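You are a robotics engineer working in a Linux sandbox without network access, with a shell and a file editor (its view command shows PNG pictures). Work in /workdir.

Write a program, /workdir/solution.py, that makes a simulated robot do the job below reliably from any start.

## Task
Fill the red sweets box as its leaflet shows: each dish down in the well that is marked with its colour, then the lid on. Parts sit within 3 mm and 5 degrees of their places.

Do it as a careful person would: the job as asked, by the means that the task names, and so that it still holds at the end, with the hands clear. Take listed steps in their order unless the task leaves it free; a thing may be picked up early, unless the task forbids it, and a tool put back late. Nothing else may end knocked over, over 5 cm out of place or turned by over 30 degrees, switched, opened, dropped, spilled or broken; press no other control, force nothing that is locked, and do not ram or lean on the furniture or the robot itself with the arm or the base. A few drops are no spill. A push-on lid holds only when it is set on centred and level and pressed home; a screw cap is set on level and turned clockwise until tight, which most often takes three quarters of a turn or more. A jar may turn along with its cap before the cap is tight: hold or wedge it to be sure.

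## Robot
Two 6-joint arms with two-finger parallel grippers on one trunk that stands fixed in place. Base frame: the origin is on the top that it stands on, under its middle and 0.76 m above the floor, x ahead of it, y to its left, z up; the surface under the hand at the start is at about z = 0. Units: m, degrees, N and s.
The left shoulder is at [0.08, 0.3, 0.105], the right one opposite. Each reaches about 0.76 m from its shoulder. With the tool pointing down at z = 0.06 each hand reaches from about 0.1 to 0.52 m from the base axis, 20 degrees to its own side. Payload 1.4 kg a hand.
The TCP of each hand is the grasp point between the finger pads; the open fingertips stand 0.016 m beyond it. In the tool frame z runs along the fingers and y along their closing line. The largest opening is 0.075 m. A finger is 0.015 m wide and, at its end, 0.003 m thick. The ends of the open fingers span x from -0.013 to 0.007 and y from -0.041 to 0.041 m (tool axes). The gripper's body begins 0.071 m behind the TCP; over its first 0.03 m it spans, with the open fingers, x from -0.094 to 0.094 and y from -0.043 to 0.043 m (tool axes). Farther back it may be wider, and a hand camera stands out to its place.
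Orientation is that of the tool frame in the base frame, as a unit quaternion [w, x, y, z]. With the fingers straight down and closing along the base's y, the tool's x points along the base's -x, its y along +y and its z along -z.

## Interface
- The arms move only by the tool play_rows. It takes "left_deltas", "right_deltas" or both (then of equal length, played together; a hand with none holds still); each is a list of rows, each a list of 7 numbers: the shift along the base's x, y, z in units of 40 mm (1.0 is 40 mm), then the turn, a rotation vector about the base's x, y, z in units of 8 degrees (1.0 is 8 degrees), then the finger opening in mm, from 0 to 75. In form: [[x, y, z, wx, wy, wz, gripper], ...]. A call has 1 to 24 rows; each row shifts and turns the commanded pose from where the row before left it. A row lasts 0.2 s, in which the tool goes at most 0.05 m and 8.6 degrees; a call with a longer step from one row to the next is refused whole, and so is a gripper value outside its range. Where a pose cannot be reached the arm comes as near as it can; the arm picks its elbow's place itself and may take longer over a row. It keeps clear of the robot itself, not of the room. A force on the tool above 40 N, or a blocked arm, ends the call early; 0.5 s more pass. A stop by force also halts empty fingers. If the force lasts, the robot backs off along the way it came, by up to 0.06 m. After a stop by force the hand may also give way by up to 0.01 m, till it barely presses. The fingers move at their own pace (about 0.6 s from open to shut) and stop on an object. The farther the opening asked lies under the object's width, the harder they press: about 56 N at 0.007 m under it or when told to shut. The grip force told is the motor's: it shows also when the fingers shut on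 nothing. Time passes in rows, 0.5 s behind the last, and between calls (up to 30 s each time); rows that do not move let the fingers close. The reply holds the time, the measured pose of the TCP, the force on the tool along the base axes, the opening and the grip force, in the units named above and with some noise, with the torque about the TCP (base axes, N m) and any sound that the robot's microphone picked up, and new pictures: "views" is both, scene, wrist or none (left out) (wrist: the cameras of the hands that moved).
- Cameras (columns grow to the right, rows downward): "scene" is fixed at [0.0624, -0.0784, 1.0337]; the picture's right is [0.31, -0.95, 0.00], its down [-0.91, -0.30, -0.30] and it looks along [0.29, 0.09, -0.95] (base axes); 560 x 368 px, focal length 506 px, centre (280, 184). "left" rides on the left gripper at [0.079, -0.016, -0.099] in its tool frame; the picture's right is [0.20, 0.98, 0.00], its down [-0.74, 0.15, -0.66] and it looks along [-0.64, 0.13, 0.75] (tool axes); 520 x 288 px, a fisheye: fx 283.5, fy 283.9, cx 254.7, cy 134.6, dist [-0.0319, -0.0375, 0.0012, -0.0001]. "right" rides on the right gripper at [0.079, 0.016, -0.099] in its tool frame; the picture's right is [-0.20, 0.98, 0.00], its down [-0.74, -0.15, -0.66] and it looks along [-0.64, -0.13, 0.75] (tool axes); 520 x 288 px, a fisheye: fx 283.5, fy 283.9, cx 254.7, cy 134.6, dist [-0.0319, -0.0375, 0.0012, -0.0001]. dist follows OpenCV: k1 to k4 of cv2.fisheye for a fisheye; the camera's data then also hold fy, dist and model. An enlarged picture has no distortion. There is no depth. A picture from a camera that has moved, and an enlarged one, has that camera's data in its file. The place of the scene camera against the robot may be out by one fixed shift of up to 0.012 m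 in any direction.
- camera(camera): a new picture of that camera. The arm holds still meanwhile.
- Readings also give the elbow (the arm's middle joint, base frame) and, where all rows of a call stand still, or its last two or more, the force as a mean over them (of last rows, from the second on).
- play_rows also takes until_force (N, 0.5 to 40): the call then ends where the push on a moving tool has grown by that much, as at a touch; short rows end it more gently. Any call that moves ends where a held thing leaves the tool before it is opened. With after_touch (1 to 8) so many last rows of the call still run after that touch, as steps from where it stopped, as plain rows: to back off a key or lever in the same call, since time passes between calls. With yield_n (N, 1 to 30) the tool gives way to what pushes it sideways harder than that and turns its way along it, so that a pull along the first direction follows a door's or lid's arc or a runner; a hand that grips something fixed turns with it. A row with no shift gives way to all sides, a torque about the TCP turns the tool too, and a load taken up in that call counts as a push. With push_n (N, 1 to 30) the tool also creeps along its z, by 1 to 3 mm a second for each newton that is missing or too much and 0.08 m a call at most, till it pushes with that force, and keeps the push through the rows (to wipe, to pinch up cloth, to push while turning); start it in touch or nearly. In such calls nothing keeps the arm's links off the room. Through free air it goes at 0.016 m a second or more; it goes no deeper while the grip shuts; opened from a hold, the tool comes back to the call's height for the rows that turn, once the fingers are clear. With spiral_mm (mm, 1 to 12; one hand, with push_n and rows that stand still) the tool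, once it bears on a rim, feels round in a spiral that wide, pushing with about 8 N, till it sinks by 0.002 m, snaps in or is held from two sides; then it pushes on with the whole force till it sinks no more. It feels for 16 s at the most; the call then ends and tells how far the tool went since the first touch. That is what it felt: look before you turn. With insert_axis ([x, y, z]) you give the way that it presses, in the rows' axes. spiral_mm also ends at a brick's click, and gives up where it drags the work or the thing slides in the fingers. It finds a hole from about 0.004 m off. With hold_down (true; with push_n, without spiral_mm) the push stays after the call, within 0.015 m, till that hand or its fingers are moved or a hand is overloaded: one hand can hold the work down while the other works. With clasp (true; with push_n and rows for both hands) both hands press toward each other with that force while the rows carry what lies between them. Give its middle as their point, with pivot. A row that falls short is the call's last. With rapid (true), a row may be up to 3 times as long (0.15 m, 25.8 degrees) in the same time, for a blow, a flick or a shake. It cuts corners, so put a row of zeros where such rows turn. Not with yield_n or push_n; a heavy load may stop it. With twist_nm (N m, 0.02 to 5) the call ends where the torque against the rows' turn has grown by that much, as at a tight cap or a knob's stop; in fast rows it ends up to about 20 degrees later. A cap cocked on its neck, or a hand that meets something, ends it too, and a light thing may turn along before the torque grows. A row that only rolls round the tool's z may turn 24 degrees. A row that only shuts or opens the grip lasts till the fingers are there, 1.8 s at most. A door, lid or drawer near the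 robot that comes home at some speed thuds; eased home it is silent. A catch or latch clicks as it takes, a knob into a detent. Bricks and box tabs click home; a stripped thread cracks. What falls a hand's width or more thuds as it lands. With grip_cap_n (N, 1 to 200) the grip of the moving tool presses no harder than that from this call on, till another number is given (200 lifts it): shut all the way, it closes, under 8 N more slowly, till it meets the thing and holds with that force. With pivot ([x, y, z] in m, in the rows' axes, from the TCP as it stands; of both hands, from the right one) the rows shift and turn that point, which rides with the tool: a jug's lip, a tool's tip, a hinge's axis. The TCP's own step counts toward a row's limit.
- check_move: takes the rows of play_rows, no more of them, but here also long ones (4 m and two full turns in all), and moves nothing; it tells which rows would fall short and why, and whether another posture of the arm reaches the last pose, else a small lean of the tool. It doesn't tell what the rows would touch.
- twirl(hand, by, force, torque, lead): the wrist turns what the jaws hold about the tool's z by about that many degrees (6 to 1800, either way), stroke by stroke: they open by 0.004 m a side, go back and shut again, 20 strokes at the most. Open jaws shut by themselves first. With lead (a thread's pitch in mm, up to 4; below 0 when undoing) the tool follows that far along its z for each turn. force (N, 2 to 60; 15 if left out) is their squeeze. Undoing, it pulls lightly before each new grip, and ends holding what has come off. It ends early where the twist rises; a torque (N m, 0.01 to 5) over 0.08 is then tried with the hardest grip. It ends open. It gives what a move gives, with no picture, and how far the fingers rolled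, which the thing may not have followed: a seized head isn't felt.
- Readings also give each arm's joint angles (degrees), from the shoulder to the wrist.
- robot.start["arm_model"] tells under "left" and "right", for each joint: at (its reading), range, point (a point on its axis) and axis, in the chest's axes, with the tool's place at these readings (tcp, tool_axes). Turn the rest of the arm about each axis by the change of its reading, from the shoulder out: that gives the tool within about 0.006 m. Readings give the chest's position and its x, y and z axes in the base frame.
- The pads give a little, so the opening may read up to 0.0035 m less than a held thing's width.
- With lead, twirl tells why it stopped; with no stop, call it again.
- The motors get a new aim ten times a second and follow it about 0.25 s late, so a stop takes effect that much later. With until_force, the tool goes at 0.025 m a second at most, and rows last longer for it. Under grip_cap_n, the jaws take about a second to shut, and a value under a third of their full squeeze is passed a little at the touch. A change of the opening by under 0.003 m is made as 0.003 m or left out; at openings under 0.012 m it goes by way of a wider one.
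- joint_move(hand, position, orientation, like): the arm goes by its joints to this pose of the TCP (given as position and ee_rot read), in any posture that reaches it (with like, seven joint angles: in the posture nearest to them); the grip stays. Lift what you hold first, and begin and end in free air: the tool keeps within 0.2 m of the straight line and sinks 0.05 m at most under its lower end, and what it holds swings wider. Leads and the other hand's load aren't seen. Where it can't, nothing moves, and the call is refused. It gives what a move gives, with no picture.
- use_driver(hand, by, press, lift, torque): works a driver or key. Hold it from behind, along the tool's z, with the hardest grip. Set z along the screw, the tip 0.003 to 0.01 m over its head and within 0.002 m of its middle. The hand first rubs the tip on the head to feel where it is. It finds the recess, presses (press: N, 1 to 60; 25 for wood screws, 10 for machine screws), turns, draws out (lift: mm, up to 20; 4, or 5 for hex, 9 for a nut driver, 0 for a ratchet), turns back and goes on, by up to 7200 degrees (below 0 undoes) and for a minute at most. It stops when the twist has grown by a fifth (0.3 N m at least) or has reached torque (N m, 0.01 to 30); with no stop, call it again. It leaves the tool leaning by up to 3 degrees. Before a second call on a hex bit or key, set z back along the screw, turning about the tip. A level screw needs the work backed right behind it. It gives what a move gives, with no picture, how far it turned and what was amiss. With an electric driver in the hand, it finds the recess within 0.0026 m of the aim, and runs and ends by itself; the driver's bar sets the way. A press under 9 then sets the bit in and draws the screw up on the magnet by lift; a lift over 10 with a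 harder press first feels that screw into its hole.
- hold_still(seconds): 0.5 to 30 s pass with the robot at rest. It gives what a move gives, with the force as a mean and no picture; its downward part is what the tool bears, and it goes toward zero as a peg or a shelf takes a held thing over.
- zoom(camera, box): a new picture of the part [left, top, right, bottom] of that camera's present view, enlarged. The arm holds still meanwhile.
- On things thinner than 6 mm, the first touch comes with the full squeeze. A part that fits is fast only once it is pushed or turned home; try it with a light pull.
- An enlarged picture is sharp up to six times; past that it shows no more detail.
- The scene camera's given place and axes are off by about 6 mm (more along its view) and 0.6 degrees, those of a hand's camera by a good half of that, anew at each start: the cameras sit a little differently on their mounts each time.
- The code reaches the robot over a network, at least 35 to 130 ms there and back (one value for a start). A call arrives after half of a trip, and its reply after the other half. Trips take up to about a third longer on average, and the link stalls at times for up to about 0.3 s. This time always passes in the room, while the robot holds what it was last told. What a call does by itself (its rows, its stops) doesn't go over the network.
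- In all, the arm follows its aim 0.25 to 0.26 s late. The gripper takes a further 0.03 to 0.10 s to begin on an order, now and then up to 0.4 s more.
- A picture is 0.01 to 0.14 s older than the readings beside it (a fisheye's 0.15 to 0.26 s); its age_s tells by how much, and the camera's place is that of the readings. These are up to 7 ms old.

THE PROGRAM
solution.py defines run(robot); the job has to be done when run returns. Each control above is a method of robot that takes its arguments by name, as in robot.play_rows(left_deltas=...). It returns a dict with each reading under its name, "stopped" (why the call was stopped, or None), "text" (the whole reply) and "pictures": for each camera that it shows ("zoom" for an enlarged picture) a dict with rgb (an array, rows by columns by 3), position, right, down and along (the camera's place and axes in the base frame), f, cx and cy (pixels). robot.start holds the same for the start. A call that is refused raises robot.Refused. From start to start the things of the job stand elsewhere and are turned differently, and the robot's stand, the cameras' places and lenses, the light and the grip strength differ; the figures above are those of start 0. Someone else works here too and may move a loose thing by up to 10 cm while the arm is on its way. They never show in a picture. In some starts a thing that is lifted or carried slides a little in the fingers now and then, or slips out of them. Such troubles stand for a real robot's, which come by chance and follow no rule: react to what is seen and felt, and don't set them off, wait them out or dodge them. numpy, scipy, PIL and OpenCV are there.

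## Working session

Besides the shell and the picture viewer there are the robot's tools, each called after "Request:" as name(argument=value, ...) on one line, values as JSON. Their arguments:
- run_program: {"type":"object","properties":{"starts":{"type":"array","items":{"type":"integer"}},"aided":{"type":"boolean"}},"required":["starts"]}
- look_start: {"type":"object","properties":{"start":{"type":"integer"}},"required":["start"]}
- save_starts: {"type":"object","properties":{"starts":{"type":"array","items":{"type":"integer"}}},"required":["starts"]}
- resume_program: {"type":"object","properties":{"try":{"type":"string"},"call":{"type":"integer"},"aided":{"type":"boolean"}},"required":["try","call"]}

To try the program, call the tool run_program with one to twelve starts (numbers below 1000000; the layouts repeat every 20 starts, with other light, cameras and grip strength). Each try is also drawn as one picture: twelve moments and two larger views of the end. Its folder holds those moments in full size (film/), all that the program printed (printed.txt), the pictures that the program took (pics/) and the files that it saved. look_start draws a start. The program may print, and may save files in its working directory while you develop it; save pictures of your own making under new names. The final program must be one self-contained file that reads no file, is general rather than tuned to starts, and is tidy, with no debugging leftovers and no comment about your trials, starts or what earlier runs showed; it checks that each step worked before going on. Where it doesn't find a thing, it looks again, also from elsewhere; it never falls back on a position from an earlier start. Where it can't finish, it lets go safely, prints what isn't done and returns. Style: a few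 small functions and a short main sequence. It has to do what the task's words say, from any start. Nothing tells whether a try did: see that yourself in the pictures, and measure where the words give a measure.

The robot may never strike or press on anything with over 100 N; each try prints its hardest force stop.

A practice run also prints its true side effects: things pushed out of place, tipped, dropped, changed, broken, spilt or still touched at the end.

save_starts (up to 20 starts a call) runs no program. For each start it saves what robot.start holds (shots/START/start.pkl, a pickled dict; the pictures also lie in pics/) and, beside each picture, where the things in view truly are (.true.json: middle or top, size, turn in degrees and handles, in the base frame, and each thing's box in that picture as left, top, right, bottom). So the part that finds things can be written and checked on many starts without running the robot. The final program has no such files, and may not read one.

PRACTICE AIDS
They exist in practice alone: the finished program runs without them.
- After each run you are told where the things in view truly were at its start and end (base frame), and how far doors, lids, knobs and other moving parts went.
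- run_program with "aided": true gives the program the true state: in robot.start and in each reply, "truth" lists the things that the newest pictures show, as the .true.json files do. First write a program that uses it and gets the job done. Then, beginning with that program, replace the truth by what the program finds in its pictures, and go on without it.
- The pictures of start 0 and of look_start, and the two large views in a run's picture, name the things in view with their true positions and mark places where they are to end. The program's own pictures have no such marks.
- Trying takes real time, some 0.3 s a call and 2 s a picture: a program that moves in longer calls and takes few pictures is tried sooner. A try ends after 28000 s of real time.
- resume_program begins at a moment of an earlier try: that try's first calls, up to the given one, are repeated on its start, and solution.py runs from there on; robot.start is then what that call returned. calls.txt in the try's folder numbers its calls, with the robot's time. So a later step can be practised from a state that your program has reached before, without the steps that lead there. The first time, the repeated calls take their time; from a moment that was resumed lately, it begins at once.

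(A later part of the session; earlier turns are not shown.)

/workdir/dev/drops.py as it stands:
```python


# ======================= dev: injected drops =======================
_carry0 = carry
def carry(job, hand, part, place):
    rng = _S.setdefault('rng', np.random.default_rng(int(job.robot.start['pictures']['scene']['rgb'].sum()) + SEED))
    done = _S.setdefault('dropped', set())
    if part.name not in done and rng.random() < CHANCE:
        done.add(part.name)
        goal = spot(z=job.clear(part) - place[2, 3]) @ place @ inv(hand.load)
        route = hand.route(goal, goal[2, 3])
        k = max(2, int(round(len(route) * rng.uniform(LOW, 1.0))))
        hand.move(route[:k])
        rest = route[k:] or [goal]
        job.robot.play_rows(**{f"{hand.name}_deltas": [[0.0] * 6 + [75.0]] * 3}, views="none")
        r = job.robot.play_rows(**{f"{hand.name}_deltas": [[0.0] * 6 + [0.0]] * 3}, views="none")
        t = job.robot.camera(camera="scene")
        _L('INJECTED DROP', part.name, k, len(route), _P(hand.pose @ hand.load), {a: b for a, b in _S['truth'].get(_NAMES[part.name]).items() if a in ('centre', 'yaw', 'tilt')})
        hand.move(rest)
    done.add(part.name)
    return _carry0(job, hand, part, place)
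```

```bash
cd /workdir; ls; ls dev; wc -l dev/sol.py solution.py; cat dev/build.sh; sed -n 1,330p dev/sol.py
```

```text
dev
pics
runs
shots
solution.py
start0
tmp
ba.py
ba2.py
ba_raw.pkl
ba_zoom.pkl
base.py
build.sh
calib.pkl
crop.py
dbg.py
drops.py
ed.py
ev.py
evbox.py
evfit.py
evsight.py
evsurvey.py
feats.pkl
geo1.pkl
geo1.py
kin.py
look_set.py
mkset.py
ov.py
p1_vision.py
probe.py
resight.py
resight2.py
shim.py
slide.py
slide2.py
sol.py
sol_v1.py
sol_v2.py
sol_v3.py
sol_v4.py
sol_v5.py
sol_v6.py
sol_v7.py
stress.py
sum.sh
t1.py
t10.py
t11.py
t12.py
t13.py
t14.py
t15.py
t16.py
t17.py
t18.py
t19.py
t2.py
t20.py
t21.py
t22.py
t23.py
t24.py
t25.py
t26.py
t27.py
t28.py
t29.py
t3.py
t4.py
t5.py
t6.py
t7.py
t8.py
t9.py
tmp
tplan.py
var
vis0.py
   961 dev/sol.py
  1050 solution.py
  2011 total
#!/bin/bash
cd /workdir
if [ "$1" = final ]; then cp dev/sol.py solution.py
elif [ "$1" = drops ]; then (cat dev/sol.py dev/shim.py; echo "SEED, CHANCE, LOW = $2, $3, $4"; cat dev/drops.py) > solution.py
else cat dev/sol.py dev/shim.py > solution.py; fi
python3 -c "import solution" && echo built $1
"""Fills the sweets box: each dish into the well of its colour, then the lid.

The scene camera finds the parts. A hand's camera guides each grip and, seeing the held part and the box in one
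picture, steers the part into its place. Poses are 4 x 4 matrices, lengths are in metres and angles in degrees.
"""
from collections import namedtuple
from contextlib import suppress
from copy import copy
from itertools import product

import cv2
import numpy as np
from numpy.linalg import inv, norm
from scipy.optimize import linear_sum_assignment
from scipy.spatial import ConvexHull
from scipy.spatial.transform import Rotation

MM = 0.001


class Setback(Exception):
    """A step did not work."""


def require(condition, trouble):
    if not condition:
        raise Setback(trouble)


# ---------------------------------------------------------------- geometry

def frame(shift=(0, 0, 0), turn=(0, 0, 0)):
    """A pose from a shift and a rotation vector."""
    pose = np.eye(4)
    pose[:3, :3] = Rotation.from_rotvec(turn, degrees=True).as_matrix()
    pose[:3, 3] = shift
    return pose


def spot(x=0.0, y=0.0, z=0.0, yaw=0.0):
    return frame((x, y, z), (0, 0, yaw))


def carried(pose, points):
    return points @ pose[:3, :3].T + pose[:3, 3]


def turn_of(pose):
    return Rotation.from_matrix(pose[:3, :3]).as_rotvec(degrees=True)


def tilt_of(pose):
    return np.degrees(np.arccos(np.clip(pose[2, 2], -1, 1)))


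def between(a, b, share):
    step = inv(a) @ b
    return a @ frame(share * step[:3, 3], share * turn_of(step))


def levelled(pose, z=0.0):
    return spot(*pose[:2, 3], z, np.degrees(np.arctan2(pose[1, 0] - pose[0, 1], pose[0, 0] + pose[1, 1])))


def apart(a, b):
    """How far two poses lie apart, with a degree counted as a millimetre."""
    return np.hypot(norm(a[:3, 3] - b[:3, 3]), MM * norm(turn_of(inv(a) @ b)))


def solid(points):
    """The planes that bound the points' convex hull."""
    return np.unique(ConvexHull(points).equations.round(6), axis=0)


def prism(outline, bottom, top):
    return solid([(x, y, z) for x, y in outline for z in (bottom, top)])


# ---------------------------------------------------------------- the parts

WHITE, OUTLINE, GOLD, DARK = range(4)   # the channels in which edges are sought; OUTLINE is a white that may be in shade
STRETCH = 0.004                         # an edge is felt this far to both sides of each of its points
RIM, FOOT = 0.0026, 0.003               # the width of a dish's rim, the height of its foot
CAP = 0.003                             # the height of the gold on the box's walls
FLOOR, WALL = 0.012, 0.022              # the heights of the box's floor and walls
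WELL = 0.0643                           # from the box's middle to an outer well's

# edges: what it is known by; screens: solids that hide what lies behind; grip: the height and width to hold it at.
Shape = namedtuple("Shape", "outline height symmetry edges screens grip", defaults=((), None))


def hexagon(apothem):
    angles = np.radians(np.arange(30, 391, 60))
    return np.c_[np.cos(angles), np.sin(angles)] * apothem / np.cos(np.pi / 6)


def trapezoid(inset):
    """The outline of an outer dish; its long side faces +x."""
    x = 0.028 - inset
    long, short = 0.0345 + np.array([x, -x]) * np.tan(np.pi / 6) - inset / np.cos(np.pi / 6)
    return np.array([(x, -long), (x, long), (-x, short), (-x, -short), (x, -long)])


def edges(paths, top, channel, drop=0.0):
    """Points on level paths that have a face on their left which is bright in the channel.

    Each row: x, y, z, the way out of the face (x, y), how far its bright side reaches down, the channel.
    """
    rows = []
    for a, b in (side for path in paths for side in zip(path, path[1:])):
        length = norm(b - a)
        for run in np.linspace(STRETCH, length - STRETCH, int(length / STRETCH) - 1):
            rows.append([*(a + (b - a) * run / length), top, (b - a)[1] / length, (a - b)[0] / length, drop, channel])
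    return np.array(rows)


def dish(outline, height, symmetry, heap):
    """outline(inset) gives the dish's outline; heap is how far the sweets stand above its rim."""
    lines = [edges([outline(RIM)[::-1]], height, WHITE, 0.002), *(edges([outline(0)], z, OUTLINE) for z in (height, FOOT))]
    screens = [prism(outline(1.5 * MM), FOOT + 1.5 * MM, height - 1.5 * MM), prism(outline(0.009), height / 2, height + heap - MM)]
    return Shape(outline(0), height, symmetry, np.vstack(lines), screens, (height - 0.006, 0.056))


def hexagon_ring(inner, outer, bottom, top):
    return [prism([*hexagon(inner)[i:i + 2], *hexagon(outer)[i:i + 2]], bottom, top) for i in range(6)]


DIVIDERS = [side @ spot(yaw=yaw)[:2, :2].T for yaw in range(30, 390, 60)
            for side in np.array([[(0.041, -0.0014), (0.108, -0.0014)], [(0.108, 0.0014), (0.041, 0.0014)]])]
BOX = Shape(hexagon(0.106), WALL, 60,
            edges([hexagon(0.0968), hexagon(0.0937)[::-1], hexagon(0.0346), hexagon(0.0292)[::-1], *DIVIDERS], WALL, GOLD, CAP),
            [prism(hexagon(0.095), 0, WALL - CAP)])
OUTER_DISH = dish(trapezoid, 0.030, 360, 0.001)
MIDDLE_DISH = dish(lambda inset: hexagon(0.028 - inset), 0.046, 60, 0.004)
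LID = Shape(hexagon(0.103), 0.055, 60, edges([hexagon(0.103), hexagon(0.0893)[::-1]], 0.055, GOLD),
            [*hexagon_ring(0.0893, 0.103, 0.052, 0.0535), *hexagon_ring(0.099, 0.103, 0, 0.052),
             prism(hexagon(0.012), 0.055, 0.081)], (0.072, 0.022))

# In the leaflet's order: the colours of the sweets and of their well's mark (see View.colour).
COLOURS = {"red": ((0.89, -0.02, -0.15), (1.04, -0.01, 0.00)),
           "white": ((-0.01, -0.02, 0.06), (-0.01, -0.02, 0.13)),
           "orange": ((0.57, 0.69, 0.05), (0.51, 0.82, 0.12)),
           "green": ((-0.33, 0.48, -0.29), (-0.29, 0.47, -0.11)),
           "yellow": ((0.11, 0.83, 0.08), (0.08, 0.84, 0.11)),
           "brown": ((0.32, 0.13, -0.37), (0.37, 0.18, -0.24)),
           "pink": ((0.36, -0.18, 0.02), (0.29, -0.15, 0.10))}
SWEETS, MARKS = np.array(list(COLOURS.values())).swapaxes(0, 1)
WELLS = [spot(yaw=yaw) @ spot(WELL, 0, FLOOR) for yaw in range(0, 360, 60)] + [spot(z=FLOOR)]


class Part:
    """pose: where it was last seen; seen_by: the same for each hand, as their readings differ;
    seat: its place in the box's frame; rest: where it sits in that frame."""

    def __init__(self, name, shape, seat=None):
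        self.name, self.shape, self.seat = name, shape, seat
        self.pose, self.seen_by, self.lost, self.rest = spot(), {}, True, None
        self.corners = np.c_[shape.outline, np.zeros(len(shape.outline))]


# ---------------------------------------------------------------- seeing

# How far off a guess a thing is sought, along the table and in its turn; how many candidates are tried on each of
# the levels above the guess; and how far their height and tilt may be out.
Search = namedtuple("Search", "reach swing count height tilt levels", defaults=(4, 0.005, 2, (0,)))
CLOSE_BY = Search(0.015, 6)
SLID = Search(0.012, 10, 2, 0.003, levels=(0.004, 0, -0.004, -0.008, -0.012))
MOVED = Search(0.13, 180, 6, 0.01, 5)


class View:
    """A picture, the pose of the camera that took it, and the solids (planes, pose) known to be in the way."""

    def __init__(self, picture):
        self.picture, self.screens, self.from_scene = picture, [], False
        self.pose = frame(picture["position"], turn_of(np.array([picture[a] for a in ("right", "down", "along")]).T))
        self.rgb = picture["rgb"].astype(np.float32)
        r, g, b = cv2.split(cv2.GaussianBlur(self.rgb, (0, 0), 0.6))
        white = 1.5 * np.minimum(g, b) - 0.5 * np.maximum(r, g)
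        self.channels = cv2.merge([white, white, g - b, -r])

    def behind(self, part):
        """The same view with the part in the way."""
        view = copy(self)
        view.screens = [*self.screens, *((planes, part.pose) for planes in part.shape.screens)]
        return view

    def pixels(self, points):
        x, y, z = np.moveaxis((points - self.pose[:3, 3]) @ self.pose[:3, :3], -1, 0)
        p = self.picture
        if p.get("model") == "fisheye":
            radius = np.hypot(x, y) + 1e-12
            angle = np.minimum(np.arctan2(radius, z), 1.3)
            scale = angle * np.polyval([*p["dist"][::-1], 1], angle ** 2) / radius
        else:
            scale = 1 / np.maximum(z, 1e-3)
        return np.stack([p["f"] * x * scale + p["cx"], p.get("fy", p["f"]) * y * scale + p["cy"]], -1) - 0.5

    def within(self, pixels, border=3):
        return np.all((pixels > border) & (pixels < np.array(self.rgb.shape[1::-1]) - 1 - border), axis=-1)

    def shows(self, points, screens=()):
        """Which of the points lie in the picture and behind no known solid."""
        seen = self.within(self.pixels(points))
        for planes, pose in [*self.screens, *screens]:
            planes = planes @ inv(pose)
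            near, far = (p @ planes[:, :3].T + planes[:, 3] - MM for p in (points, self.pose[:3, 3]))
            cross = near / (near - far + 1e-12)
            seen &= np.where(near > far, cross, 0).max(axis=1) >= np.where(near < far, cross, 1).min(axis=1).clip(0, 1)
        return seen

    def colour(self, points):
        """At the points, against the room's grey: log red/green, log green/blue and half of log red."""
        points = points[self.shows(points)]
        if len(points) < 20:
            return np.full(3, 9.0)
        room = self.rgb[::4, ::4].reshape(-1, 3)
        room = room[(room.max(axis=1) > 80) & (room.max(axis=1) < 235)]
        hue = np.ptp(room, axis=1) / room.max(axis=1)
        grey = np.median(room[hue <= max(0.25, hue.min())], axis=0)
        r, g, b = np.log((np.median(sampled(self.rgb, self.pixels(points)[None])[0], axis=0) + 10) / (grey + 10))
        return np.array([r - g, g - b, r / 2])


def patch(pose, radius):
    return carried(pose, radius * np.mgrid[-1:1:9j, -1:1:9j, 0:1].reshape(3, -1).T)


def sampled(image, pixels):
    return cv2.remap(image, pixels.astype(np.float32), None, cv2.INTER_LINEAR, borderMode=cv2.BORDER_REPLICATE)


def visible_edges(view, shape, pose):
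    """The shape's edge points in view, in its frame: places, ways out, channels, whether they are sure to show,
    and how far up or down from there the edge may seem to lie (a side that faces the camera can be light or dark)."""
    points, out = shape.edges[:, :3].copy(), np.c_[shape.edges[:, 3:5], np.zeros(len(shape.edges))]
    facing = np.sum((carried(inv(pose), view.pose[:3, 3]) - points) * out, axis=1) > 0
    vague = np.outer(facing * shape.edges[:, 5] / 2, (0, 0, 1))
    seen = view.shows(carried(pose, points), [(planes, pose) for planes in shape.screens])
    return (a[seen] for a in (points - vague, out, shape.edges[:, 6].astype(int), ~facing | vague.any(axis=1), vague))


def edge_offsets(view, pose, points, out, channel, reach):
    """How far (pixels) the picture's edges lie from the points, along which directions, and pixels a metre."""
    at = view.pixels(carried(pose, points))
    along, outward = (view.pixels(carried(pose, points + STRETCH * d)) - at for d in (np.cross(out, (0, 0, 1)), out))
    scale = np.maximum(norm(along, axis=1), norm(outward, axis=1)) / STRETCH
    across = along[:, ::-1] * (1, -1) / norm(along, axis=1)[:, None]
    across *= np.sign(np.sum(across * outward, axis=1))[:, None]
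    spread = np.linspace(-1, 1, 33)
    steps = spread * np.maximum(reach * scale, 2.5)[:, None]
    line = at[:, None] + steps[..., None] * across[:, None]
    falls = [(sampled(view.channels, line + (run * along - 0.75 * across)[:, None])
              - sampled(view.channels, line + (run * along + 0.75 * across)[:, None]))[np.arange(len(at)), :, channel]
             for run in np.linspace(-0.9, 0.9, 7)]
    either_way = (channel == OUTLINE) & (steps[:, -1] < 0.8 * RIM * scale)      # where it can't be the rim's other edge
    fall = np.mean(falls, axis=0)
    fall = np.where(either_way[:, None] & (fall < 0), -0.5 * fall, fall) - 0.5 * np.std(falls, axis=0)
    before, middle, after = fall[:, :-2], fall[:, 1:-1], fall[:, 2:]
    worth = (middle >= before) * (middle > after) * (middle > 1.5) * middle * np.exp(-spread[1:-1] ** 2)
    summit = steps[:, 1:-1] + steps[:, 17:18] * (after - before) / np.maximum(4 * middle - 2 * after - 2 * before, 1e-6)
    return np.where(worth.any(axis=1), summit[np.arange(len(at)), worth.argmax(axis=1)], np.nan), across, scale


def fit(view, shape, pose, doubt, reaches=(5, 4, 3, 2, 1.5, 1, 1)):
    """Draws the shape's edges onto those in the picture. Gives the share of edge points that agree, and the pose.

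    doubt: how far the first pose may be out along and about its axes; reaches: how far (mm) each round searches.
    """
    first, share = pose, 0.0
    stiffness = np.r_[doubt, 0.3] ** -2.0        # the seventh unknown is how much blur widens bright lines (pixels)
    units = np.r_[[0.1 * MM] * 3, [0.1] * 3]
    nudges = [frame(n[:3], n[3:]) for n in np.diag(units)]
    for reach in reaches:
        points, out, channel, sure, vague = visible_edges(view, shape, pose)
        if len(points) < 16:
            return 0.0, pose
        offset, across, scale = edge_offsets(view, pose, points, out, channel, reach * MM + vague[:, 2])
        at = view.pixels(carried(pose, points))
        *moves, leeway = [np.sum((view.pixels(carried(pose, moved)) - at) * across, axis=1)
                          for moved in [*(carried(n, points) for n in nudges), points + vague]]
        slope = np.c_[np.transpose(moves) / units, np.ones(len(at))]
        found, offset = np.isfinite(offset), np.nan_to_num(offset)
        drift = np.r_[(inv(first) @ pose)[:3, 3], turn_of(inv(first) @ pose), 0]
        width, step = np.maximum(0.3 * reach * MM * scale, 0.6) + 1.5 * np.abs(leeway), np.zeros(7)
        for _ in range(5):
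            weight = 0.3 * found / (width * (1 + ((offset - slope @ step) / width) ** 2)) ** 2
            step = np.linalg.solve(slope.T * weight @ slope + np.diag(stiffness),
                                   slope.T * weight @ offset - stiffness * drift)
        pose = pose @ frame(step[:3], step[3:6])
        agree = found & (np.abs(offset - slope @ step) < 1.3 * width)
        share = agree.sum() / max(np.sum(agree | sure), min(0.35 * len(shape.edges), 80))
    return share, pose


def straight_lines(view, plane, channel, half, cell):
    """The picture laid onto a plane, as a field of edge directions (doubled angles) of 2 * half + 1 cells square."""
    axis = (np.arange(4 * half + 2) - 2 * half - 0.5) * cell / 2
    x, y = np.meshgrid(axis, axis)
    pixels = view.pixels(carried(plane, np.dstack([x, y, 0 * x])))
    grain = np.clip(norm(pixels[2 * half, 2 * half] - pixels[2 * half + 1, 2 * half + 1]), 0.5, 10)
    plan = sampled(cv2.GaussianBlur(view.channels[..., channel], (0, 0), 0.3 * grain), pixels)
    slope = (cv2.Sobel(plan, -1, 1, 0) + 1j * cv2.Sobel(plan, -1, 0, 1)) / 8 * view.within(pixels)
    lines = slope ** 2 / (np.abs(slope) ** 2 + 9)
    lines = np.dstack([lines.real, lines.imag]).astype(np.float32)
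    return cv2.GaussianBlur(cv2.resize(lines, None, fx=0.5, fy=0.5, interpolation=cv2.INTER_AREA), (0, 0), 0.8)


def candidates(view, shape, guess, search, cell=0.002):
    """The poses in the guess's plane where the picture has edges like the shape's."""
    half, span = int(norm(shape.edges[:, :2], axis=1).max() / cell) + 2, int(search.reach / cell)
    swing = min(search.swing, shape.symmetry / 2)
    yaws = np.linspace(-swing, swing, int(swing * half / 40) + 3)
    scores = np.zeros((len(yaws), 2 * span + 1, 2 * span + 1), np.float32)
    for top in np.unique(shape.edges[shape.edges[:, 2] > FOOT, 2]):
        x, y, _, out_x, out_y, _, channel = shape.edges[shape.edges[:, 2] == top].T
        lines = straight_lines(view, guess @ spot(z=top), int(channel[0]), half + span, cell)
        for score, turn in zip(scores, np.exp(1j * np.radians(yaws))):
            at, way = (x + 1j * y) * turn / cell, ((out_x + 1j * out_y) * turn) ** 2
            stencil = np.zeros((2 * half + 1, 2 * half + 1, 2), np.float32)
            np.add.at(stencil, (np.rint(at.imag).astype(int) + half, np.rint(at.real).astype(int) + half),
                      np.c_[way.real, way.imag])
            score += cv2.matchTemplate(lines, stencil, cv2.TM_CCORR)
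    score, which = scores.max(axis=0), scores.argmax(axis=0)
    for _ in range(search.count):
        row, column = np.unravel_index(score.argmax(), score.shape)
        yield guess @ spot((column - span) * cell, (row - span) * cell, 0, yaws[which[row, column]])
        cv2.circle(score, (int(column), int(row)), 2 + span // 10, float(scores.min()), -1)
```

```bash
cd /workdir; sed -n 330,660p dev/sol.py
```

```text
def sightings(view, shape, guess, search):
    """The poses near the guess at which the shape fits the picture, each behind its share of agreement, best first."""
    doubt = (0.01, 0.01, search.height, search.tilt, search.tilt, 5.0)
    fits = [fit(view, shape, pose, doubt) for z in search.levels for pose in candidates(view, shape, guess @ spot(z=z), search)]
    return sorted(fits, key=lambda f: -f[0])


def sight(view, part, *searches, least=0.65):
    """Looks for the part where it should be, then by one search after another. Notes where it is, if it is seen."""
    best, enough = fit(view, part.shape, part.pose, (0.005, 0.005, 0.005, 3, 3, 3)), 0.93
    for search in searches:
        if best[0] < enough:
            found, enough = sightings(view, part.shape, part.pose, search)[0], least
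            best = found if found[0] > best[0] + 0.02 else best
    if best[0] > least:
        part.pose = best[1]
    return best[0] > least


def rim_agreement(view, shape, pose):
    """The share of a dish's rim that agrees with the picture: on its weakest side, and along its inner edge."""
    points, out, channel, sure, vague = visible_edges(view, shape, pose)
    offset, _, scale = edge_offsets(view, pose, points, out, channel, MM + vague[:, 2])
    agree, sides = np.abs(offset) < 0.7 + vague[:, 2] * scale, solid(shape.outline)
    side = (points[:, :2] @ sides[:, :2].T + sides[:, 2]).argmax(axis=1)
    counted, inner = (agree | sure & ~vague.any(axis=1)) & (points[:, 2] > FOOT), np.sum(points * out, axis=1) < 0
    shares = [np.sum(agree & these) / max(np.sum(these), 4) for these in (*(counted & (side == i) for i in range(len(sides))), inner)]
    return min(shares[:-1]), shares[-1]


def is_it(view, part, share, pose):
    """Whether a fit shows this very part. A dish needs its whole white rim and sweets of its colour."""
    if part.name not in COLOURS or share < 0.7:
        return share > 0.85
    rim = part.shape.edges[part.shape.edges[:, 5] > 0]
    tint = norm(view.colour(carried(pose, rim[:, :3] - np.c_[rim[:, 3:5], 0 * rim[:, 0]] * RIM / 2))[:2])
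    misses = view.colour(patch(pose @ spot(z=part.shape.height - 0.003), 0.015)) - SWEETS
    misses[:, 2] *= np.where(misses[:, 2] < 0, 0.4, 1)      # it may lie in shade
    misses = norm(misses, axis=1)
    weakest, inner = rim_agreement(view, part.shape, pose)
    return (tint < (0.2 if part.name == "white" else 0.4) and misses.min() < 0.5
            and list(COLOURS)[misses.argmin()] == part.name and weakest > 0.58 and inner > 0.75)


# ---------------------------------------------------------------- the arms

DOWN = frame(turn=(0, 180, 0))
PAD = np.array([-0.004, 0, 0.008])      # the middle of the finger pads, in the tool frame
CLEAR = 0.07                            # the height at which a dish passes over everything but the lid's knob
# Shifts along the arm and outward swings of the fingers that may bring a pose into reach, the slightest first.
EASINGS = np.array([frame((shift, 0, 0), (0, -swing, 0)) for shift, swing in sorted(
    product(np.arange(-12, 6) / 100, range(0, 50, 2)), key=lambda e: 100 * abs(e[0]) + e[1])])
FINGER = solid(MM * np.array([(5, 0, 14), (-6, 0, 14), (-33, 0, -20), (-33, 0, -60), (20, 0, -60), (5, 3, 14), (-6, 3, 14),
                              (10, 12, -20), (-20, 12, -20), (15, 25, -60), (-25, 25, -60)]))
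# The open fingers' outlines as the left camera sees them: y, and a path of (x, z), in the tool frame (mm).
FINGER_LINES = [(37.5, [(-2.9, 13.7), (-29.6, -24.5)]), (43, [(26.2, -52.4), (11.3, -20.8), (-2.4, 26.0)]),
                (-37.5, [(4.9, 14.2), (-6.1, 13.9), (-32.7, -19.1)]), (-43, [(12.5, -29.2), (8.5, -15.8), (2.1, 18.5)])]


class Hand:
    """One arm. Its pose is the reading, corrected by what its camera has shown of the table's slope and height.

    load: the pose of the part that it holds, in the tool frame; looks: over how many pictures that is the mean.
    """

    def __init__(self, robot, name, side):
        self.robot, self.name, self.side = robot, name, side
        self.base, self.skew, self.sag = np.array([0.06, 0.3 * side]), np.zeros(3), 0.0
        self.opening, self.load, self.looks, self.pitch_end = 75.0, None, 0, 88.0
        self.note(robot.start)
        self.camera = inv(self.pose) @ View(robot.start["pictures"][name]).pose

    def note(self, reply):
        turn = Rotation.from_quat(np.roll(reply[f"{self.name}_ee_rot"], -1)).as_rotvec(degrees=True)
        self.pose = self.corrected(frame(reply[f"{self.name}_position"], turn))
        self.gap = reply[f"{self.name}_opening"]

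    def bearing(self, points):
        return np.arctan2(points[..., 1] - self.base[1], points[..., 0] - self.base[0])

    def corrected(self, poses, way=1):
        """True poses from readings, or the other way (-1). The skew turns along with the arm."""
        slope = (self.skew[0] + 1j * self.skew[1]) * np.exp(1j * self.bearing(poses[..., :3, 3])).ravel()
        turn = Rotation.from_rotvec(way * np.c_[slope.real, slope.imag, 0 * slope.real]).as_matrix()
        poses = poses.copy()
        poses[..., :3, :3] = turn.reshape(poses[..., :3, :3].shape) @ poses[..., :3, :3]
        poses[..., 2, 3] += way * self.sag
        return poses

    def level(self, seen):
        """Corrects the hand's pose by a thing that stands on the table. Gives the thing's corrected pose."""
        reading, relative = self.corrected(self.pose, -1), inv(self.pose) @ seen
        self.skew += np.cross(seen[:3, 2], (0, 0, 1)) @ spot(yaw=np.degrees(self.bearing(reading[:3, 3])))[:3, :3]
        self.sag -= (self.corrected(reading) @ relative)[2, 3]
        self.pose = self.corrected(reading)
        return self.pose @ relative

    def joints(self, poses):
        """The arm's bearing, the elbow's bend, the wrist's pitch and the roll at these tool poses."""
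        x, y, z, tcp = np.moveaxis(self.corrected(poses, -1)[..., :3, :], -1, 0)
        wrist = tcp - 0.044 * x - 0.1663 * z
        bearing = self.bearing(wrist)
        x_out, y_out, z_out = (a[..., 0] * np.cos(bearing) + a[..., 1] * np.sin(bearing) for a in (x, y, z))
        pitch = np.arctan2(z_out, z[..., 2]) % (2 * np.pi)
        out = norm(wrist[..., :2] - self.base, axis=-1) - 0.02 - 0.074 * np.sin(pitch)
        up = wrist[..., 2] - 0.105 - 0.074 * np.cos(pitch)
        bend = np.arccos(np.clip((out ** 2 + up ** 2 - 0.264 ** 2 - 0.2522 ** 2) / (2 * 0.264 * 0.2522), -1, 1))
        forearm = np.arctan2(out, up) - np.arctan2(0.2522 * np.sin(bend), 0.264 + 0.2522 * np.cos(bend)) + bend + 0.24
        roll = np.arctan2(*(a_out * np.cos(pitch) - a[..., 2] * np.sin(pitch) for a, a_out in ((y, y_out), (x, x_out))))
        return np.degrees([bearing, bend, pitch - forearm, roll])

    def slack(self, poses):
        """What the joint nearest to its end has to spare at these tool poses."""
        _, bend, pitch, roll = self.joints(poses)
        return np.min([(bend - 15) / 3, self.pitch_end - pitch, (118 - np.abs(roll)) / 2], axis=0)

    def varied(self, pose, changes):
        """The pose after each of the changes, which are given in the arm's plane."""
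        here = spot(*pose[:3, 3], np.degrees(self.bearing(pose[:3, 3])))
        return here @ changes @ inv(here) @ pose

    def raised(self, lift):
        """The pose that much above the present one, or as high as the arm gets with the fingers swung out a little."""
        poses = self.varied(self.pose, np.array([frame((0, 0, z), (0, -swing, 0))
                                                 for z in np.linspace(max(lift, 0), 0, 12) for swing in (0, 2, 4)]))
        return next((pose for pose in poses if self.slack(pose) > 1), self.pose)

    def eased(self, pose):
        """The nearest pose that is in easy reach and clear of the arm's base."""
        poses = self.varied(pose, spot(max(0.2 - norm(pose[:2, 3] - self.base), 0)) @ EASINGS)
        return poses[np.argmax((self.slack(poses) > 2) & (norm(poses[:, :2, 3] - self.base, axis=1) > 0.195))]

    def route(self, goal, height):
        """Poses that lead up to the height, across clear of the arm's base and the leaflet, and down to the goal."""
        start = self.pose
        spin = (self.joints(goal) - self.joints(start))[[0, 3]].sum()
        lean = turn_of(spot(yaw=-spin) @ goal @ inv(start))
        count = int(max(abs(spin) / 15, norm(goal[:3, 3] - start[:3, 3]) / 0.04)) + 2
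        poses = [self.raised(height - start[2, 3])]
        for share in np.linspace(0, 1, count):
            pose = spot(yaw=share * spin) @ frame(turn=share * lean) @ start
            x, y, _ = start[:3, 3] + share * (goal - start)[:3, 3]
            pose[:3, 3] = min(x, 0.43), y, height
            poses.append(self.eased(pose))
        return [*poses, goal]

    def rows(self, poses, stride, swing):
        rows = []
        for a, b in zip([self.pose, *poses], poses):
            shift, turn = b[:3, 3] - a[:3, 3], turn_of(self.corrected(b, -1) @ inv(self.corrected(a, -1)))
            count = int(max(norm(shift) / stride, norm(turn) / swing)) + 1
            rows += [[*map(float, np.r_[shift / 0.04, turn / 8] / count), self.opening]] * count
        return rows

    def play(self, rows, **limits):
        """Tells whether the rows ran to their end."""
        reply = self.robot.play_rows(**{f"{self.name}_deltas": rows}, views="none", **limits)
        self.note(reply)
        if "joint 4 at its end" in reply["text"]:
            self.pitch_end = np.clip(self.joints(self.pose)[2], 83, self.pitch_end)
        empty = self.gap < 0.008 or "left the tool" in str(reply["stopped"])
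        require(self.load is None or not empty, "it slipped out of the fingers")
        return not reply["stopped"]

    def move(self, poses, **limits):
        rows = self.rows(poses, 0.03, 8)
        return all(self.play(rows[first:first + 24], **limits) for first in range(0, len(rows), 24))

    def travel(self, goal, height=0.125):
        """Goes to the goal; by way of the height, unless the goal is near. Tells whether it got there."""
        for _ in range(3):
            self.move([goal] if apart(self.pose, goal) < 0.04 else self.route(goal, height))
            if apart(self.pose, goal) < 0.012:
                return True
        return False

    def above(self, goal):
        """The pose from which to come down to the goal; if it can be, one that keeps the goal in the camera's view."""
        back = goal @ spot(0.015, 0, -CLEAR)
        return back if self.slack(back) > 2 and norm(back[:2, 3] - self.base) > 0.18 else spot(z=CLEAR) @ goal

    def could_reach(self, goal, margin):
        """Asks the robot whether the arm keeps clear of itself down to the goal, and by the margin beyond."""
        inward = (self.base - goal[:2, 3]) / norm(self.base - goal[:2, 3])
        poses = [*self.route(self.above(goal), 0.125)[::-1][:-1:2][::-1], goal, spot(*margin * inward, -margin / 2) @ goal]
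        return "fall short" not in self.robot.check_move(**{f"{self.name}_deltas": self.rows(poses, 9, 999)})["text"]

    def set_fingers(self, opening):
        self.opening = float(opening)
        self.play([[0.0] * 6 + [self.opening]] * 3)

    def let_go(self):
        self.load = None
        self.set_fingers(min(self.gap / MM + 10, 75))
        self.move([self.raised(0.05)])

    def park(self):
        goal = spot(0.12, 0.45 * self.side, 0.14, 70 * self.side) @ DOWN
        if apart(self.pose, goal) > 0.03:
            self.travel(goal, 0.14)

    def look(self):
        view = View(self.robot.camera(camera=self.name)["pictures"][self.name])
        view.pose = self.pose @ self.camera
        view.screens = [(FINGER, self.pose @ np.diag([1, side, 1, 1]) @ spot(y=self.gap / 2)) for side in (1, -1)]
        return view

    def overlook(self, place, height=0.14, turns=(0, 60, -60, 100, -100)):
        """Views of the place from above, from one side after another."""
        ahead, self.opening = np.degrees(self.bearing(place[:3, 3])), 75.0
        for turn in turns:
            pose = self.eased(spot(*place[:2, 3], height, ahead + turn) @ frame((-0.08, 0, 0), (0, -10, 0)) @ DOWN)
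            if self.slack(pose) > 2:
                self.travel(pose, height)
                yield self.look()

    def find_camera(self):
        """Corrects the camera's place on the gripper by where it sees the open fingers."""
        view, upright = self.look(), frame(turn=(90, 0, 0))
        view.screens = []
        lines = [edges([MM * np.array(path)], MM * y * self.side, DARK) for y, path in FINGER_LINES]
        fingers = Shape(None, None, None, np.vstack(lines))
        fits = [fit(view, fingers, self.pose @ upright @ spot(x, 0, z), (0.004,) * 3 + (0.3,) * 3, (8, 6, 4, 3, 2, 1.5, 1))
                for x in (-0.004, 0, 0.004) for z in (-0.004, 0, 0.004)]
        share, pose = max(fits, key=lambda f: f[0])
        if share > 0.5:
            self.camera[:3, 3] -= (inv(self.pose) @ pose)[:3, 3]


# ---------------------------------------------------------------- the job

# grasp and hold: the tool's pose in the part's frame before the fingers shut and after they have squared it.
Way = namedtuple("Way", "hand grasp hold goal direct")

TRACKED = 0.52      # the agreement that will do for the box where it was seen a moment before: the lid's window glares

# Points of the gripper that must stay clear of other things, in the tool frame.
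PROBES = MM * np.array([(x, side * y, z) for side in (1, -1) for x, y, z in (
    (0, 38, 14), (-24, 37, -6), (-24, 31, -6), (-33, 37, -20), (-90, 25, -75), (-45, 43, -71), (45, 43, -71), (94, 30, -75))])


class Job:
    """rough: the poses that only the scene camera has seen; tried: the ways begun for the present part;
    unready: the hands that have not studied the box yet."""

    def __init__(self, robot):
        self.robot = robot
        self.hands = [Hand(robot, "left", 1), Hand(robot, "right", -1)]
        self.box = Part("box", BOX)
        self.dishes = [Part(name, MIDDLE_DISH if name == "pink" else OUTER_DISH) for name in COLOURS]
        self.lid = Part("lid", LID, spot(z=FLOOR))
        self.scene_shift, self.rough, self.tried, self.unready = np.zeros(3), {}, [], [*self.hands]

    def make_room(self, hand):
        self.hands[hand.side > 0].park()

    def loose(self):
        return [part for part in (self.box, *self.dishes, self.lid) if part.rest is None]

    def clear(self, part):
        """The height at which the part is carried."""
        return CLEAR + 0.01 * (part is self.lid)

    def confirm(self, part):
        """A hand's camera has seen the part. The first time, that tells how far the scene camera is out."""
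        shift = (part.pose - self.rough.pop(part, part.pose))[:3, 3] * (1, 1, 0)
        if not self.scene_shift.any() and norm(shift) < 0.045:
            self.scene_shift = shift
            for other in self.rough:
                other.pose = frame(shift) @ other.pose

    def settle(self, part, rest):
        """Notes where a part sits in the box. The box is known by the rims of the dishes in it, too."""
        part.rest = rest
        rims, screens = [BOX.edges], [*BOX.screens]
        for inside in (d for d in self.dishes if d.rest is not None):
            rim = inside.shape.edges[inside.shape.edges[:, 2] > FOOT]
            rim[:, :3], rim[:, 3:5] = carried(inside.rest, rim[:, :3]), rim[:, 3:5] @ inside.rest[:2, :2].T
            rims.append(rim.round(6))
            screens += [planes @ inv(inside.rest) for planes in inside.shape.screens]
        self.box.shape = BOX._replace(edges=np.vstack(rims), screens=screens)

    def crowded(self, part, points, margin):
        """Which of the sets of points come within the margin of a thing other than the part."""
        hit = np.zeros(points.shape[:-2], bool)
        for thing in (self.box, *self.dishes, self.lid):
            pose = thing.pose if thing.rest is None else self.box.pose @ thing.rest
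            if thing is not part and not thing.lost:
                planes = prism(thing.shape.outline, -1, thing.shape.height) @ inv(pose)
                hit |= (points @ planes[:, :3].T + planes[:, 3] < margin).all(axis=-1).any(axis=-1)
        return hit


def scene_views(job):
    """Enlarged pictures that cover the work area, each with the place that it looks at."""
    whole = View(job.robot.camera(camera="scene")["pictures"]["scene"])
    for x, y in np.mgrid[0.2:0.46:2j, -0.34:0.38:4j].reshape(2, -1).T:
        pixels = whole.pixels(np.mgrid[x - 0.19:x + 0.19:2j, y - 0.19:y + 0.19:2j, 0:0.06:2j].reshape(3, -1).T)
        low, high = np.maximum(pixels.min(axis=0), 0), np.minimum(pixels.max(axis=0), whole.rgb.shape[1::-1])
        if np.all(high - low > 40):
            view = View(job.robot.zoom(camera="scene", box=[int(v) for v in (*low, *high)])["pictures"]["zoom"])
            view.pose, view.from_scene = frame(job.scene_shift) @ view.pose, True
            yield view, spot(x, y)


def lookouts(job):
    """Ever more thorough rounds of views: with the arms aside, with the arms ahead, and from the hands."""
    for hand in job.hands:
        hand.park()
    yield scene_views(job)
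    for hand in job.hands:
        hand.travel(spot(0.36, 0.34 * hand.side, 0.15) @ DOWN, 0.15)
    yield scene_views(job)
    for turn, hand in product((0, 80, -80), job.hands):
        job.make_room(hand)
        for y, x in product((0, 0.17, 0.34), (0.17, 0.3, 0.43)):
            place = spot(x, y * hand.side)
            yield [(view, place) for view in hand.overlook(place, turns=[turn])]


def survey(job):
    """Looks for the parts whose places are not known."""
    missing = [part for part in job.loose() if part.lost]
    for views in lookouts(job) if missing else ():
        best = dict.fromkeys(missing, 0.0)
        for view, place in views:
            place[:3, :3] = levelled(job.box.pose)[:3, :3]      # so that the wells keep their numbers
            for shape in {id(part.shape): part.shape for part in missing}.values():
                for share, pose in sightings(view, shape, place, MOVED._replace(reach=0.14, count=8 if shape is OUTER_DISH else 3)):
                    for part in missing:
```

```bash
cd /workdir; sed -n 660,1000p dev/sol.py
```

```text
                    for part in missing:
                        if part.shape is shape and share > best[part] and is_it(view, part, share, pose):
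                            best[part], part.pose, part.lost = share, levelled(pose), False
                            if view.from_scene:
                                job.rough[part] = part.pose
        missing = [part for part in missing if part.lost]
        if not missing:
            break


def read_marks(job, view):
    """Gives each dish the well that is marked with its colour, if the view shows the marks clearly."""
    marks = np.array([view.colour(patch(job.box.pose @ well, 0.004)) for well in WELLS[:6]])
    misses = norm(MARKS[:6, None] - marks, axis=-1).clip(0, 0.6)
    _, wells = linear_sum_assignment(misses)
    if np.sum(misses[range(6), wells] < 0.35) >= 5:
        for part, well in zip(job.dishes, (*wells, 6)):
            part.seat = WELLS[well]


def study_box(job, hand):
    """Looks down on the empty box: reads its marks, and corrects the hand's readings by it."""
    box = job.box
    job.make_room(hand)
    for view in hand.overlook(box.pose):
        if sight(view, box, Search(0.05, 10, 4, 0.01, 4), MOVED):
            read_marks(job, view)
            box.pose = hand.level(box.pose)
            if job.dishes[0].seat is not None:
                return
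    box.lost = True
    raise Setback("the box and its marks are not in sight")


def grasps(shape, askew=0, aslant=0):
    """The tool poses, in the part's frame, at which it can be taken, and how awkward each is.

    askew and aslant: how far the fingers' closing line is off square with the part's sides, sideways and upward.
    """
    yaws = range(0, 360, 15) if shape is LID else range(90, 450, min(shape.symmetry, 180))
    yaws, leans = np.array(list(product(yaws, range(-40, 31, 10)))).T
    poses = [spot(0, 0, shape.grip[0], yaw + askew) @ frame(turn=(aslant, 0, 0)) @ frame(turn=(0, 180 - lean, 0)) @ frame(-PAD)
             for yaw, lean in zip(yaws, leans)]
    return np.array(poses), ((leans + 8) / 15) ** 2 + abs(askew) + 1.5 * abs(aslant)


def trouble(job, hand, part, poses, holds):
    """For each pose of the part and each grasp: how hard it is on the hand to come down to it; endless if it can't."""
    tools = np.reshape(poses, (-1, 1, 4, 4)) @ holds
    above = tools.copy()
    above[..., 2, 3] = job.clear(part) + holds[:, 2, 3]
    slack = np.minimum(hand.slack(tools), hand.slack(above))
    probes = PROBES @ tools[..., :3, :3].swapaxes(-1, -2) + tools[..., None, :3, 3]
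    cramped = job.crowded(part, probes, 0.002) | (probes[..., 2].min(axis=-1) < 0.008)
    return np.where(slack > 1.5, 12 / slack.clip(1.5, 12), np.inf) + 30 * cramped + np.abs(hand.joints(tools)[3]) / 120


def free_spots(job, part):
    spots = [spot(x, y, 0, yaw) for x in np.arange(0.14, 0.43, 0.035) for y in np.arange(-0.35, 0.4, 0.05)
             for yaw in range(0, part.shape.symmetry, 30)
             if min(np.hypot(x - 0.06, abs(y) - 0.3) - 0.05, np.hypot(x, y)) > 0.14]
    points = np.vstack([part.corners, (part.corners[1:] + part.corners[:-1]) / 2, part.corners / 2])
    return np.array(spots)[~job.crowded(part, np.array([carried(s, points) for s in spots]), 0.02)]


def ways(job, part):
    """The ways to the part's seat, or to a free spot from where one grasp gets it there, each behind its cost."""
    holds, awkward = grasps(part.shape)
    seats = np.array([part.seat @ spot(yaw=yaw) for yaw in range(0, 360, part.shape.symmetry)])
    spots = np.array([place for place in free_spots(job, part) if apart(part.pose, place) > 0.04])
    goals = np.concatenate([job.box.pose @ seats, spots])
    put = {hand: trouble(job, hand, part, goals, holds) for hand in job.hands}
    onward = np.min([(cost + cost[:len(seats)].min(axis=0) + awkward).min(axis=1) for cost in put.values()], axis=0) + 6
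    onward[:len(seats)] = 0
    effort = onward + np.array([10 * apart(part.pose, goal) for goal in goals])
    slants = (0,) if part is job.lid else (0, -15, 15)
    for hand, askew, aslant in product(job.hands, slants, slants):
        takes, awkward = grasps(part.shape, askew, aslant)
        costs = trouble(job, hand, part, part.seen_by.get(hand, part.pose), takes) + awkward + put[hand] + effort[:, None]
        costs[:len(seats)] += np.inf if aslant else 0       # such a grip sits too deep for a well
        for grasp, hold, cost, goal in zip(takes, holds, costs.min(axis=0), costs.argmin(axis=0)):
            tries = sum(old.hand is hand and np.allclose(old.grasp, grasp) for old in job.tried)
            direct = goal < len(seats)
            yield cost + 1.5 * tries, Way(hand, grasp, hold, (seats if direct else goals)[goal], direct)


def plan(job, part):
    """The easiest way on which the arm keeps clear of itself, with room to spare if that can be had."""
    options = [(cost + extra, margin, way) for cost, way in ways(job, part) if cost < np.inf
               for extra, margin in ((0, 0.005), (25, 0))]
    for _, margin, way in sorted(options, key=lambda option: option[0]):
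        job.make_room(way.hand)
        pose = part.seen_by.get(way.hand, part.pose)
        if way.hand.could_reach(pose @ way.grasp, margin):
            part.pose = pose
            return way
    part.lost = True
    raise Setback("no hand reaches it")


def steer(hand, part, aim, tolerance):
    """Looks and moves in turn till the tool is where aim() wants it, as measured at the part's corners."""
    for attempt in range(8):
        target = aim()
        corners = carried(part.pose, part.corners)
        misses = (carried(target @ inv(hand.pose), corners) - corners) * (1, 1, 0.3)
        if norm(misses, axis=1).max() < tolerance * (1 + attempt / 8):
            return
        require(hand.slack(target) > 0.7, "the hand does not reach that far")
        hand.move([target], **({"until_force": 15} if target[2, 3] < hand.pose[2, 3] - 0.008 else {}))
    raise Setback("the hand does not get to its place")


def find_again(job, hand, part):
    """Looks for a part that has been moved or has fallen: it may lie on the table or the box, level or aslant."""
    lies = [(0, 0, 0), *((z, x, y) for x, y in ((0, 0), (15, 0), (-15, 0), (0, 15), (0, -15)) for z in (FLOOR, 0.03))]
    for view in hand.overlook(part.pose, 0.14 + 0.03 * (part is job.lid)):
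        view = view.behind(job.box)
        for z, *tilt in lies:
            guess = levelled(part.pose, z) @ frame(turn=(*tilt, 0))
            for share, pose in sightings(view, part.shape, guess, Search(0.07, 60, 3, 0.01, 10) if z else MOVED._replace(tilt=10)):
                if is_it(view, part, share, pose):
                    part.pose = pose
                    return
    part.lost = True
    raise Setback("it is not where it was")


def approach(job, part):
    """Brings an open hand above the part, following it if it has been moved. Gives the way to go on by."""
    sure, part.seen_by = False, {}
    for _ in range(8):
        way = plan(job, part)
        hand, before = way.hand, part.pose
        hand.opening = 70.0
        if not hand.travel(hand.above(part.pose @ way.grasp)):
            job.tried.append(way)
            continue
        view = hand.look().behind(job.box)
        seen = sight(view, part, Search(0.045, 15))
        if seen and apart(before, part.pose) > 0.02:
            sure = False
        elif seen and (sure or is_it(view, part, 1, part.pose)):
            job.confirm(part)
            return way
        else:
            find_again(job, hand, part)
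            sure = True
        part.seen_by[hand] = part.pose
    raise Setback("the hand does not get above it")


def watch_load(job, hand, part):
    """Finds where the held part lies in the hand: the mean of the first looks since it last slid. Gives the view."""
    view, part.pose = hand.look(), hand.pose @ hand.load
    share, pose = fit(view.behind(job.box), part.shape, part.pose, (MM, MM, MM, 1, 1, 1), (2, 1.5, 1))
    hand.looks = hand.looks + 1 if share > 0.7 and apart(pose, part.pose) < MM else 1
    if hand.looks <= 5:
        require(sight(view.behind(job.box), part, SLID, Search(0.025, 25, 6, 0.01, 10), least=0.6), "it is not seen in the hand")
        hand.load = between(hand.load, inv(hand.pose) @ part.pose, 1 / hand.looks)
        part.pose = hand.pose @ hand.load
    return view


def pick_up(job, part, way):
    hand = way.hand

    def aim():
        require(sight(hand.look().behind(job.box), part, SLID), "it is not where it was")
        top = part.pose @ spot(z=part.shape.height)
        if tilt_of(top) < 5:
            part.pose = levelled(top, top[2, 3] - part.shape.height)
        return part.pose @ spot(z=0.03) @ way.grasp

    steer(hand, part, aim, 2.5 * MM)
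    hand.move([part.pose @ way.grasp], until_force=12)
    require(apart(hand.pose, part.pose @ way.grasp) < 0.008, "the fingers do not get round it")
    hand.set_fingers(0)
    require(abs(hand.gap - part.shape.grip[1]) < 0.01, "the fingers missed it")
    hand.load, hand.looks = inv(hand.pose) @ part.pose @ way.grasp @ inv(way.hold), 0
    hand.move([hand.raised(max(job.clear(part) - part.pose[2, 3], 0.04))])
    watch_load(job, hand, part)


def carry(job, hand, part, place):
    """Takes the held part to above the place, higher where the way leads over the lid's knob. Tells if it got there."""
    goal = spot(z=job.clear(part) - place[2, 3]) @ place @ inv(hand.load)
    passing = min(norm(pose[:2, 3] - job.lid.pose[:2, 3]) for pose in hand.route(goal, goal[2, 3]))
    over_knob = part is not job.lid and passing < norm(part.corners, axis=1).max() + 0.04
    return hand.travel(goal, goal[2, 3] + 0.025 * over_knob)


def set_down(job, hand, part, place):
    """Puts the held part on the table."""
    carry(job, hand, part, place)
    with suppress(Setback):
        watch_load(job, hand, part)
    part.pose = levelled(hand.pose @ hand.load)
    hand.move([spot(z=-0.005) @ part.pose @ inv(hand.load)], until_force=8)
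    hand.let_go()


def seated(job, part):
    """Whether the part was last seen in its seat with all its corners down."""
    off = inv(job.box.pose @ part.seat) @ part.pose
    return norm(off[:2, 3]) < 0.005 and np.abs(carried(off, part.corners)[:, 2]).max() < 0.005


def lower_into_box(job, part, way):
    """Steers the held part down into its seat; where it catches, lifts it and tries a little to each side."""
    hand, box = way.hand, job.box

    def aim(height, *searches):
        view = watch_load(job, hand, part).behind(part)
        box.lost = not sight(view, box, CLOSE_BY, *searches, least=0.65 if searches else TRACKED)
        require(not box.lost, "the box is not where it was")
        return box.pose @ way.goal @ spot(z=height) @ inv(hand.load)

    require(carry(job, hand, part, box.pose @ way.goal), "the hand does not get above the box")
    hand.move([aim(job.clear(part) - FLOOR, Search(0.04, 10), MOVED)])
    steer(hand, part, lambda: aim(0.036), 2.5 * MM)
    for x, y in ((0, 0), (0, 0), (2.5, 0), (-2.5, 0), (0, 2.5), (0, -2.5)):
        steer(hand, part, lambda: aim(0.015) @ spot(x * MM, y * MM), 1.0 * MM)
        hand.move([spot(z=(box.pose @ way.goal - part.pose)[2, 3] - 0.002) @ hand.pose], until_force=10)
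        aim(0)
        if seated(job, part):
            return
        hand.move([hand.raised(0.008)])
    raise Setback("it does not go down")


def check_seat(job, hand, part):
    """Makes sure that the part sits in its seat now that it is let go, and notes just where."""
    view, box = hand.look(), job.box
    require(sight(view.behind(box), part, SLID) and sight(view.behind(part), box, CLOSE_BY, least=TRACKED)
            and seated(job, part), "it is not seen in its seat")
    down = box.pose @ levelled(inv(box.pose) @ part.pose, FLOOR)
    _, pose = fit(view.behind(box), part.shape, down, (0.003, 0.003, 0.0001, 0.05, 0.05, 2), (3, 2, 1.5, 1, 1))
    job.settle(part, levelled(inv(box.pose) @ pose, FLOOR))


def bring(job, part):
    """Takes the part to its seat, or one leg of the way there."""
    while job.unready:
        study_box(job, job.unready[-1])
        job.unready.pop()
    job.confirm(job.box)
    way = approach(job, part)
    job.tried.append(way)
    pick_up(job, part, way)
    if way.direct:
        lower_into_box(job, part, way)
        way.hand.let_go()
        check_seat(job, way.hand, part)
    else:
        set_down(job, way.hand, part, way.goal)
        job.tried.pop()


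def recover(job, hand, part):
    """After a setback: puts down what the hand still holds, and gets it clear."""
    if hand.load is not None:
        with suppress(Setback):
            hand.move([hand.raised(job.clear(part) - (hand.pose @ hand.load)[2, 3])])
            spots = free_spots(job, part)
            costs = trouble(job, hand, part, spots, inv(hand.load)[None])[:, 0]
            set_down(job, hand, part, spots[np.argmin(costs + [10 * apart(part.pose, place) for place in spots])])
    if hand.opening == 0:
        part.pose = part.pose if hand.load is None else hand.pose @ hand.load
        hand.let_go()
        with suppress(Setback):
            find_again(job, hand, part)
            check_seat(job, hand, part)


def put_in(job, part):
    """Tells whether the part has got into its seat."""
    job.tried = []
    for _ in range(8):
        try:
            survey(job)
            if part.lost or job.box.lost:
                print(f"{part.name}: it or the box is not to be found")
                break
            bring(job, part)
        except (Setback, job.robot.Refused) as setback:
            print(f"{part.name}: {setback}")
            for hand in job.hands:
                recover(job, hand, part)
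        if part.rest is not None:
            return True
    return False


def run(robot):
    job = Job(robot)
    for hand in job.hands:
        hand.find_camera()
    done = all(put_in(job, part) for part in (*job.dishes, job.lid))
    for hand in job.hands:
        hand.park()
    print("The box is filled and closed." if done else f"Not in place: {', '.join(p.name for p in job.loose()[1:])}.")
```

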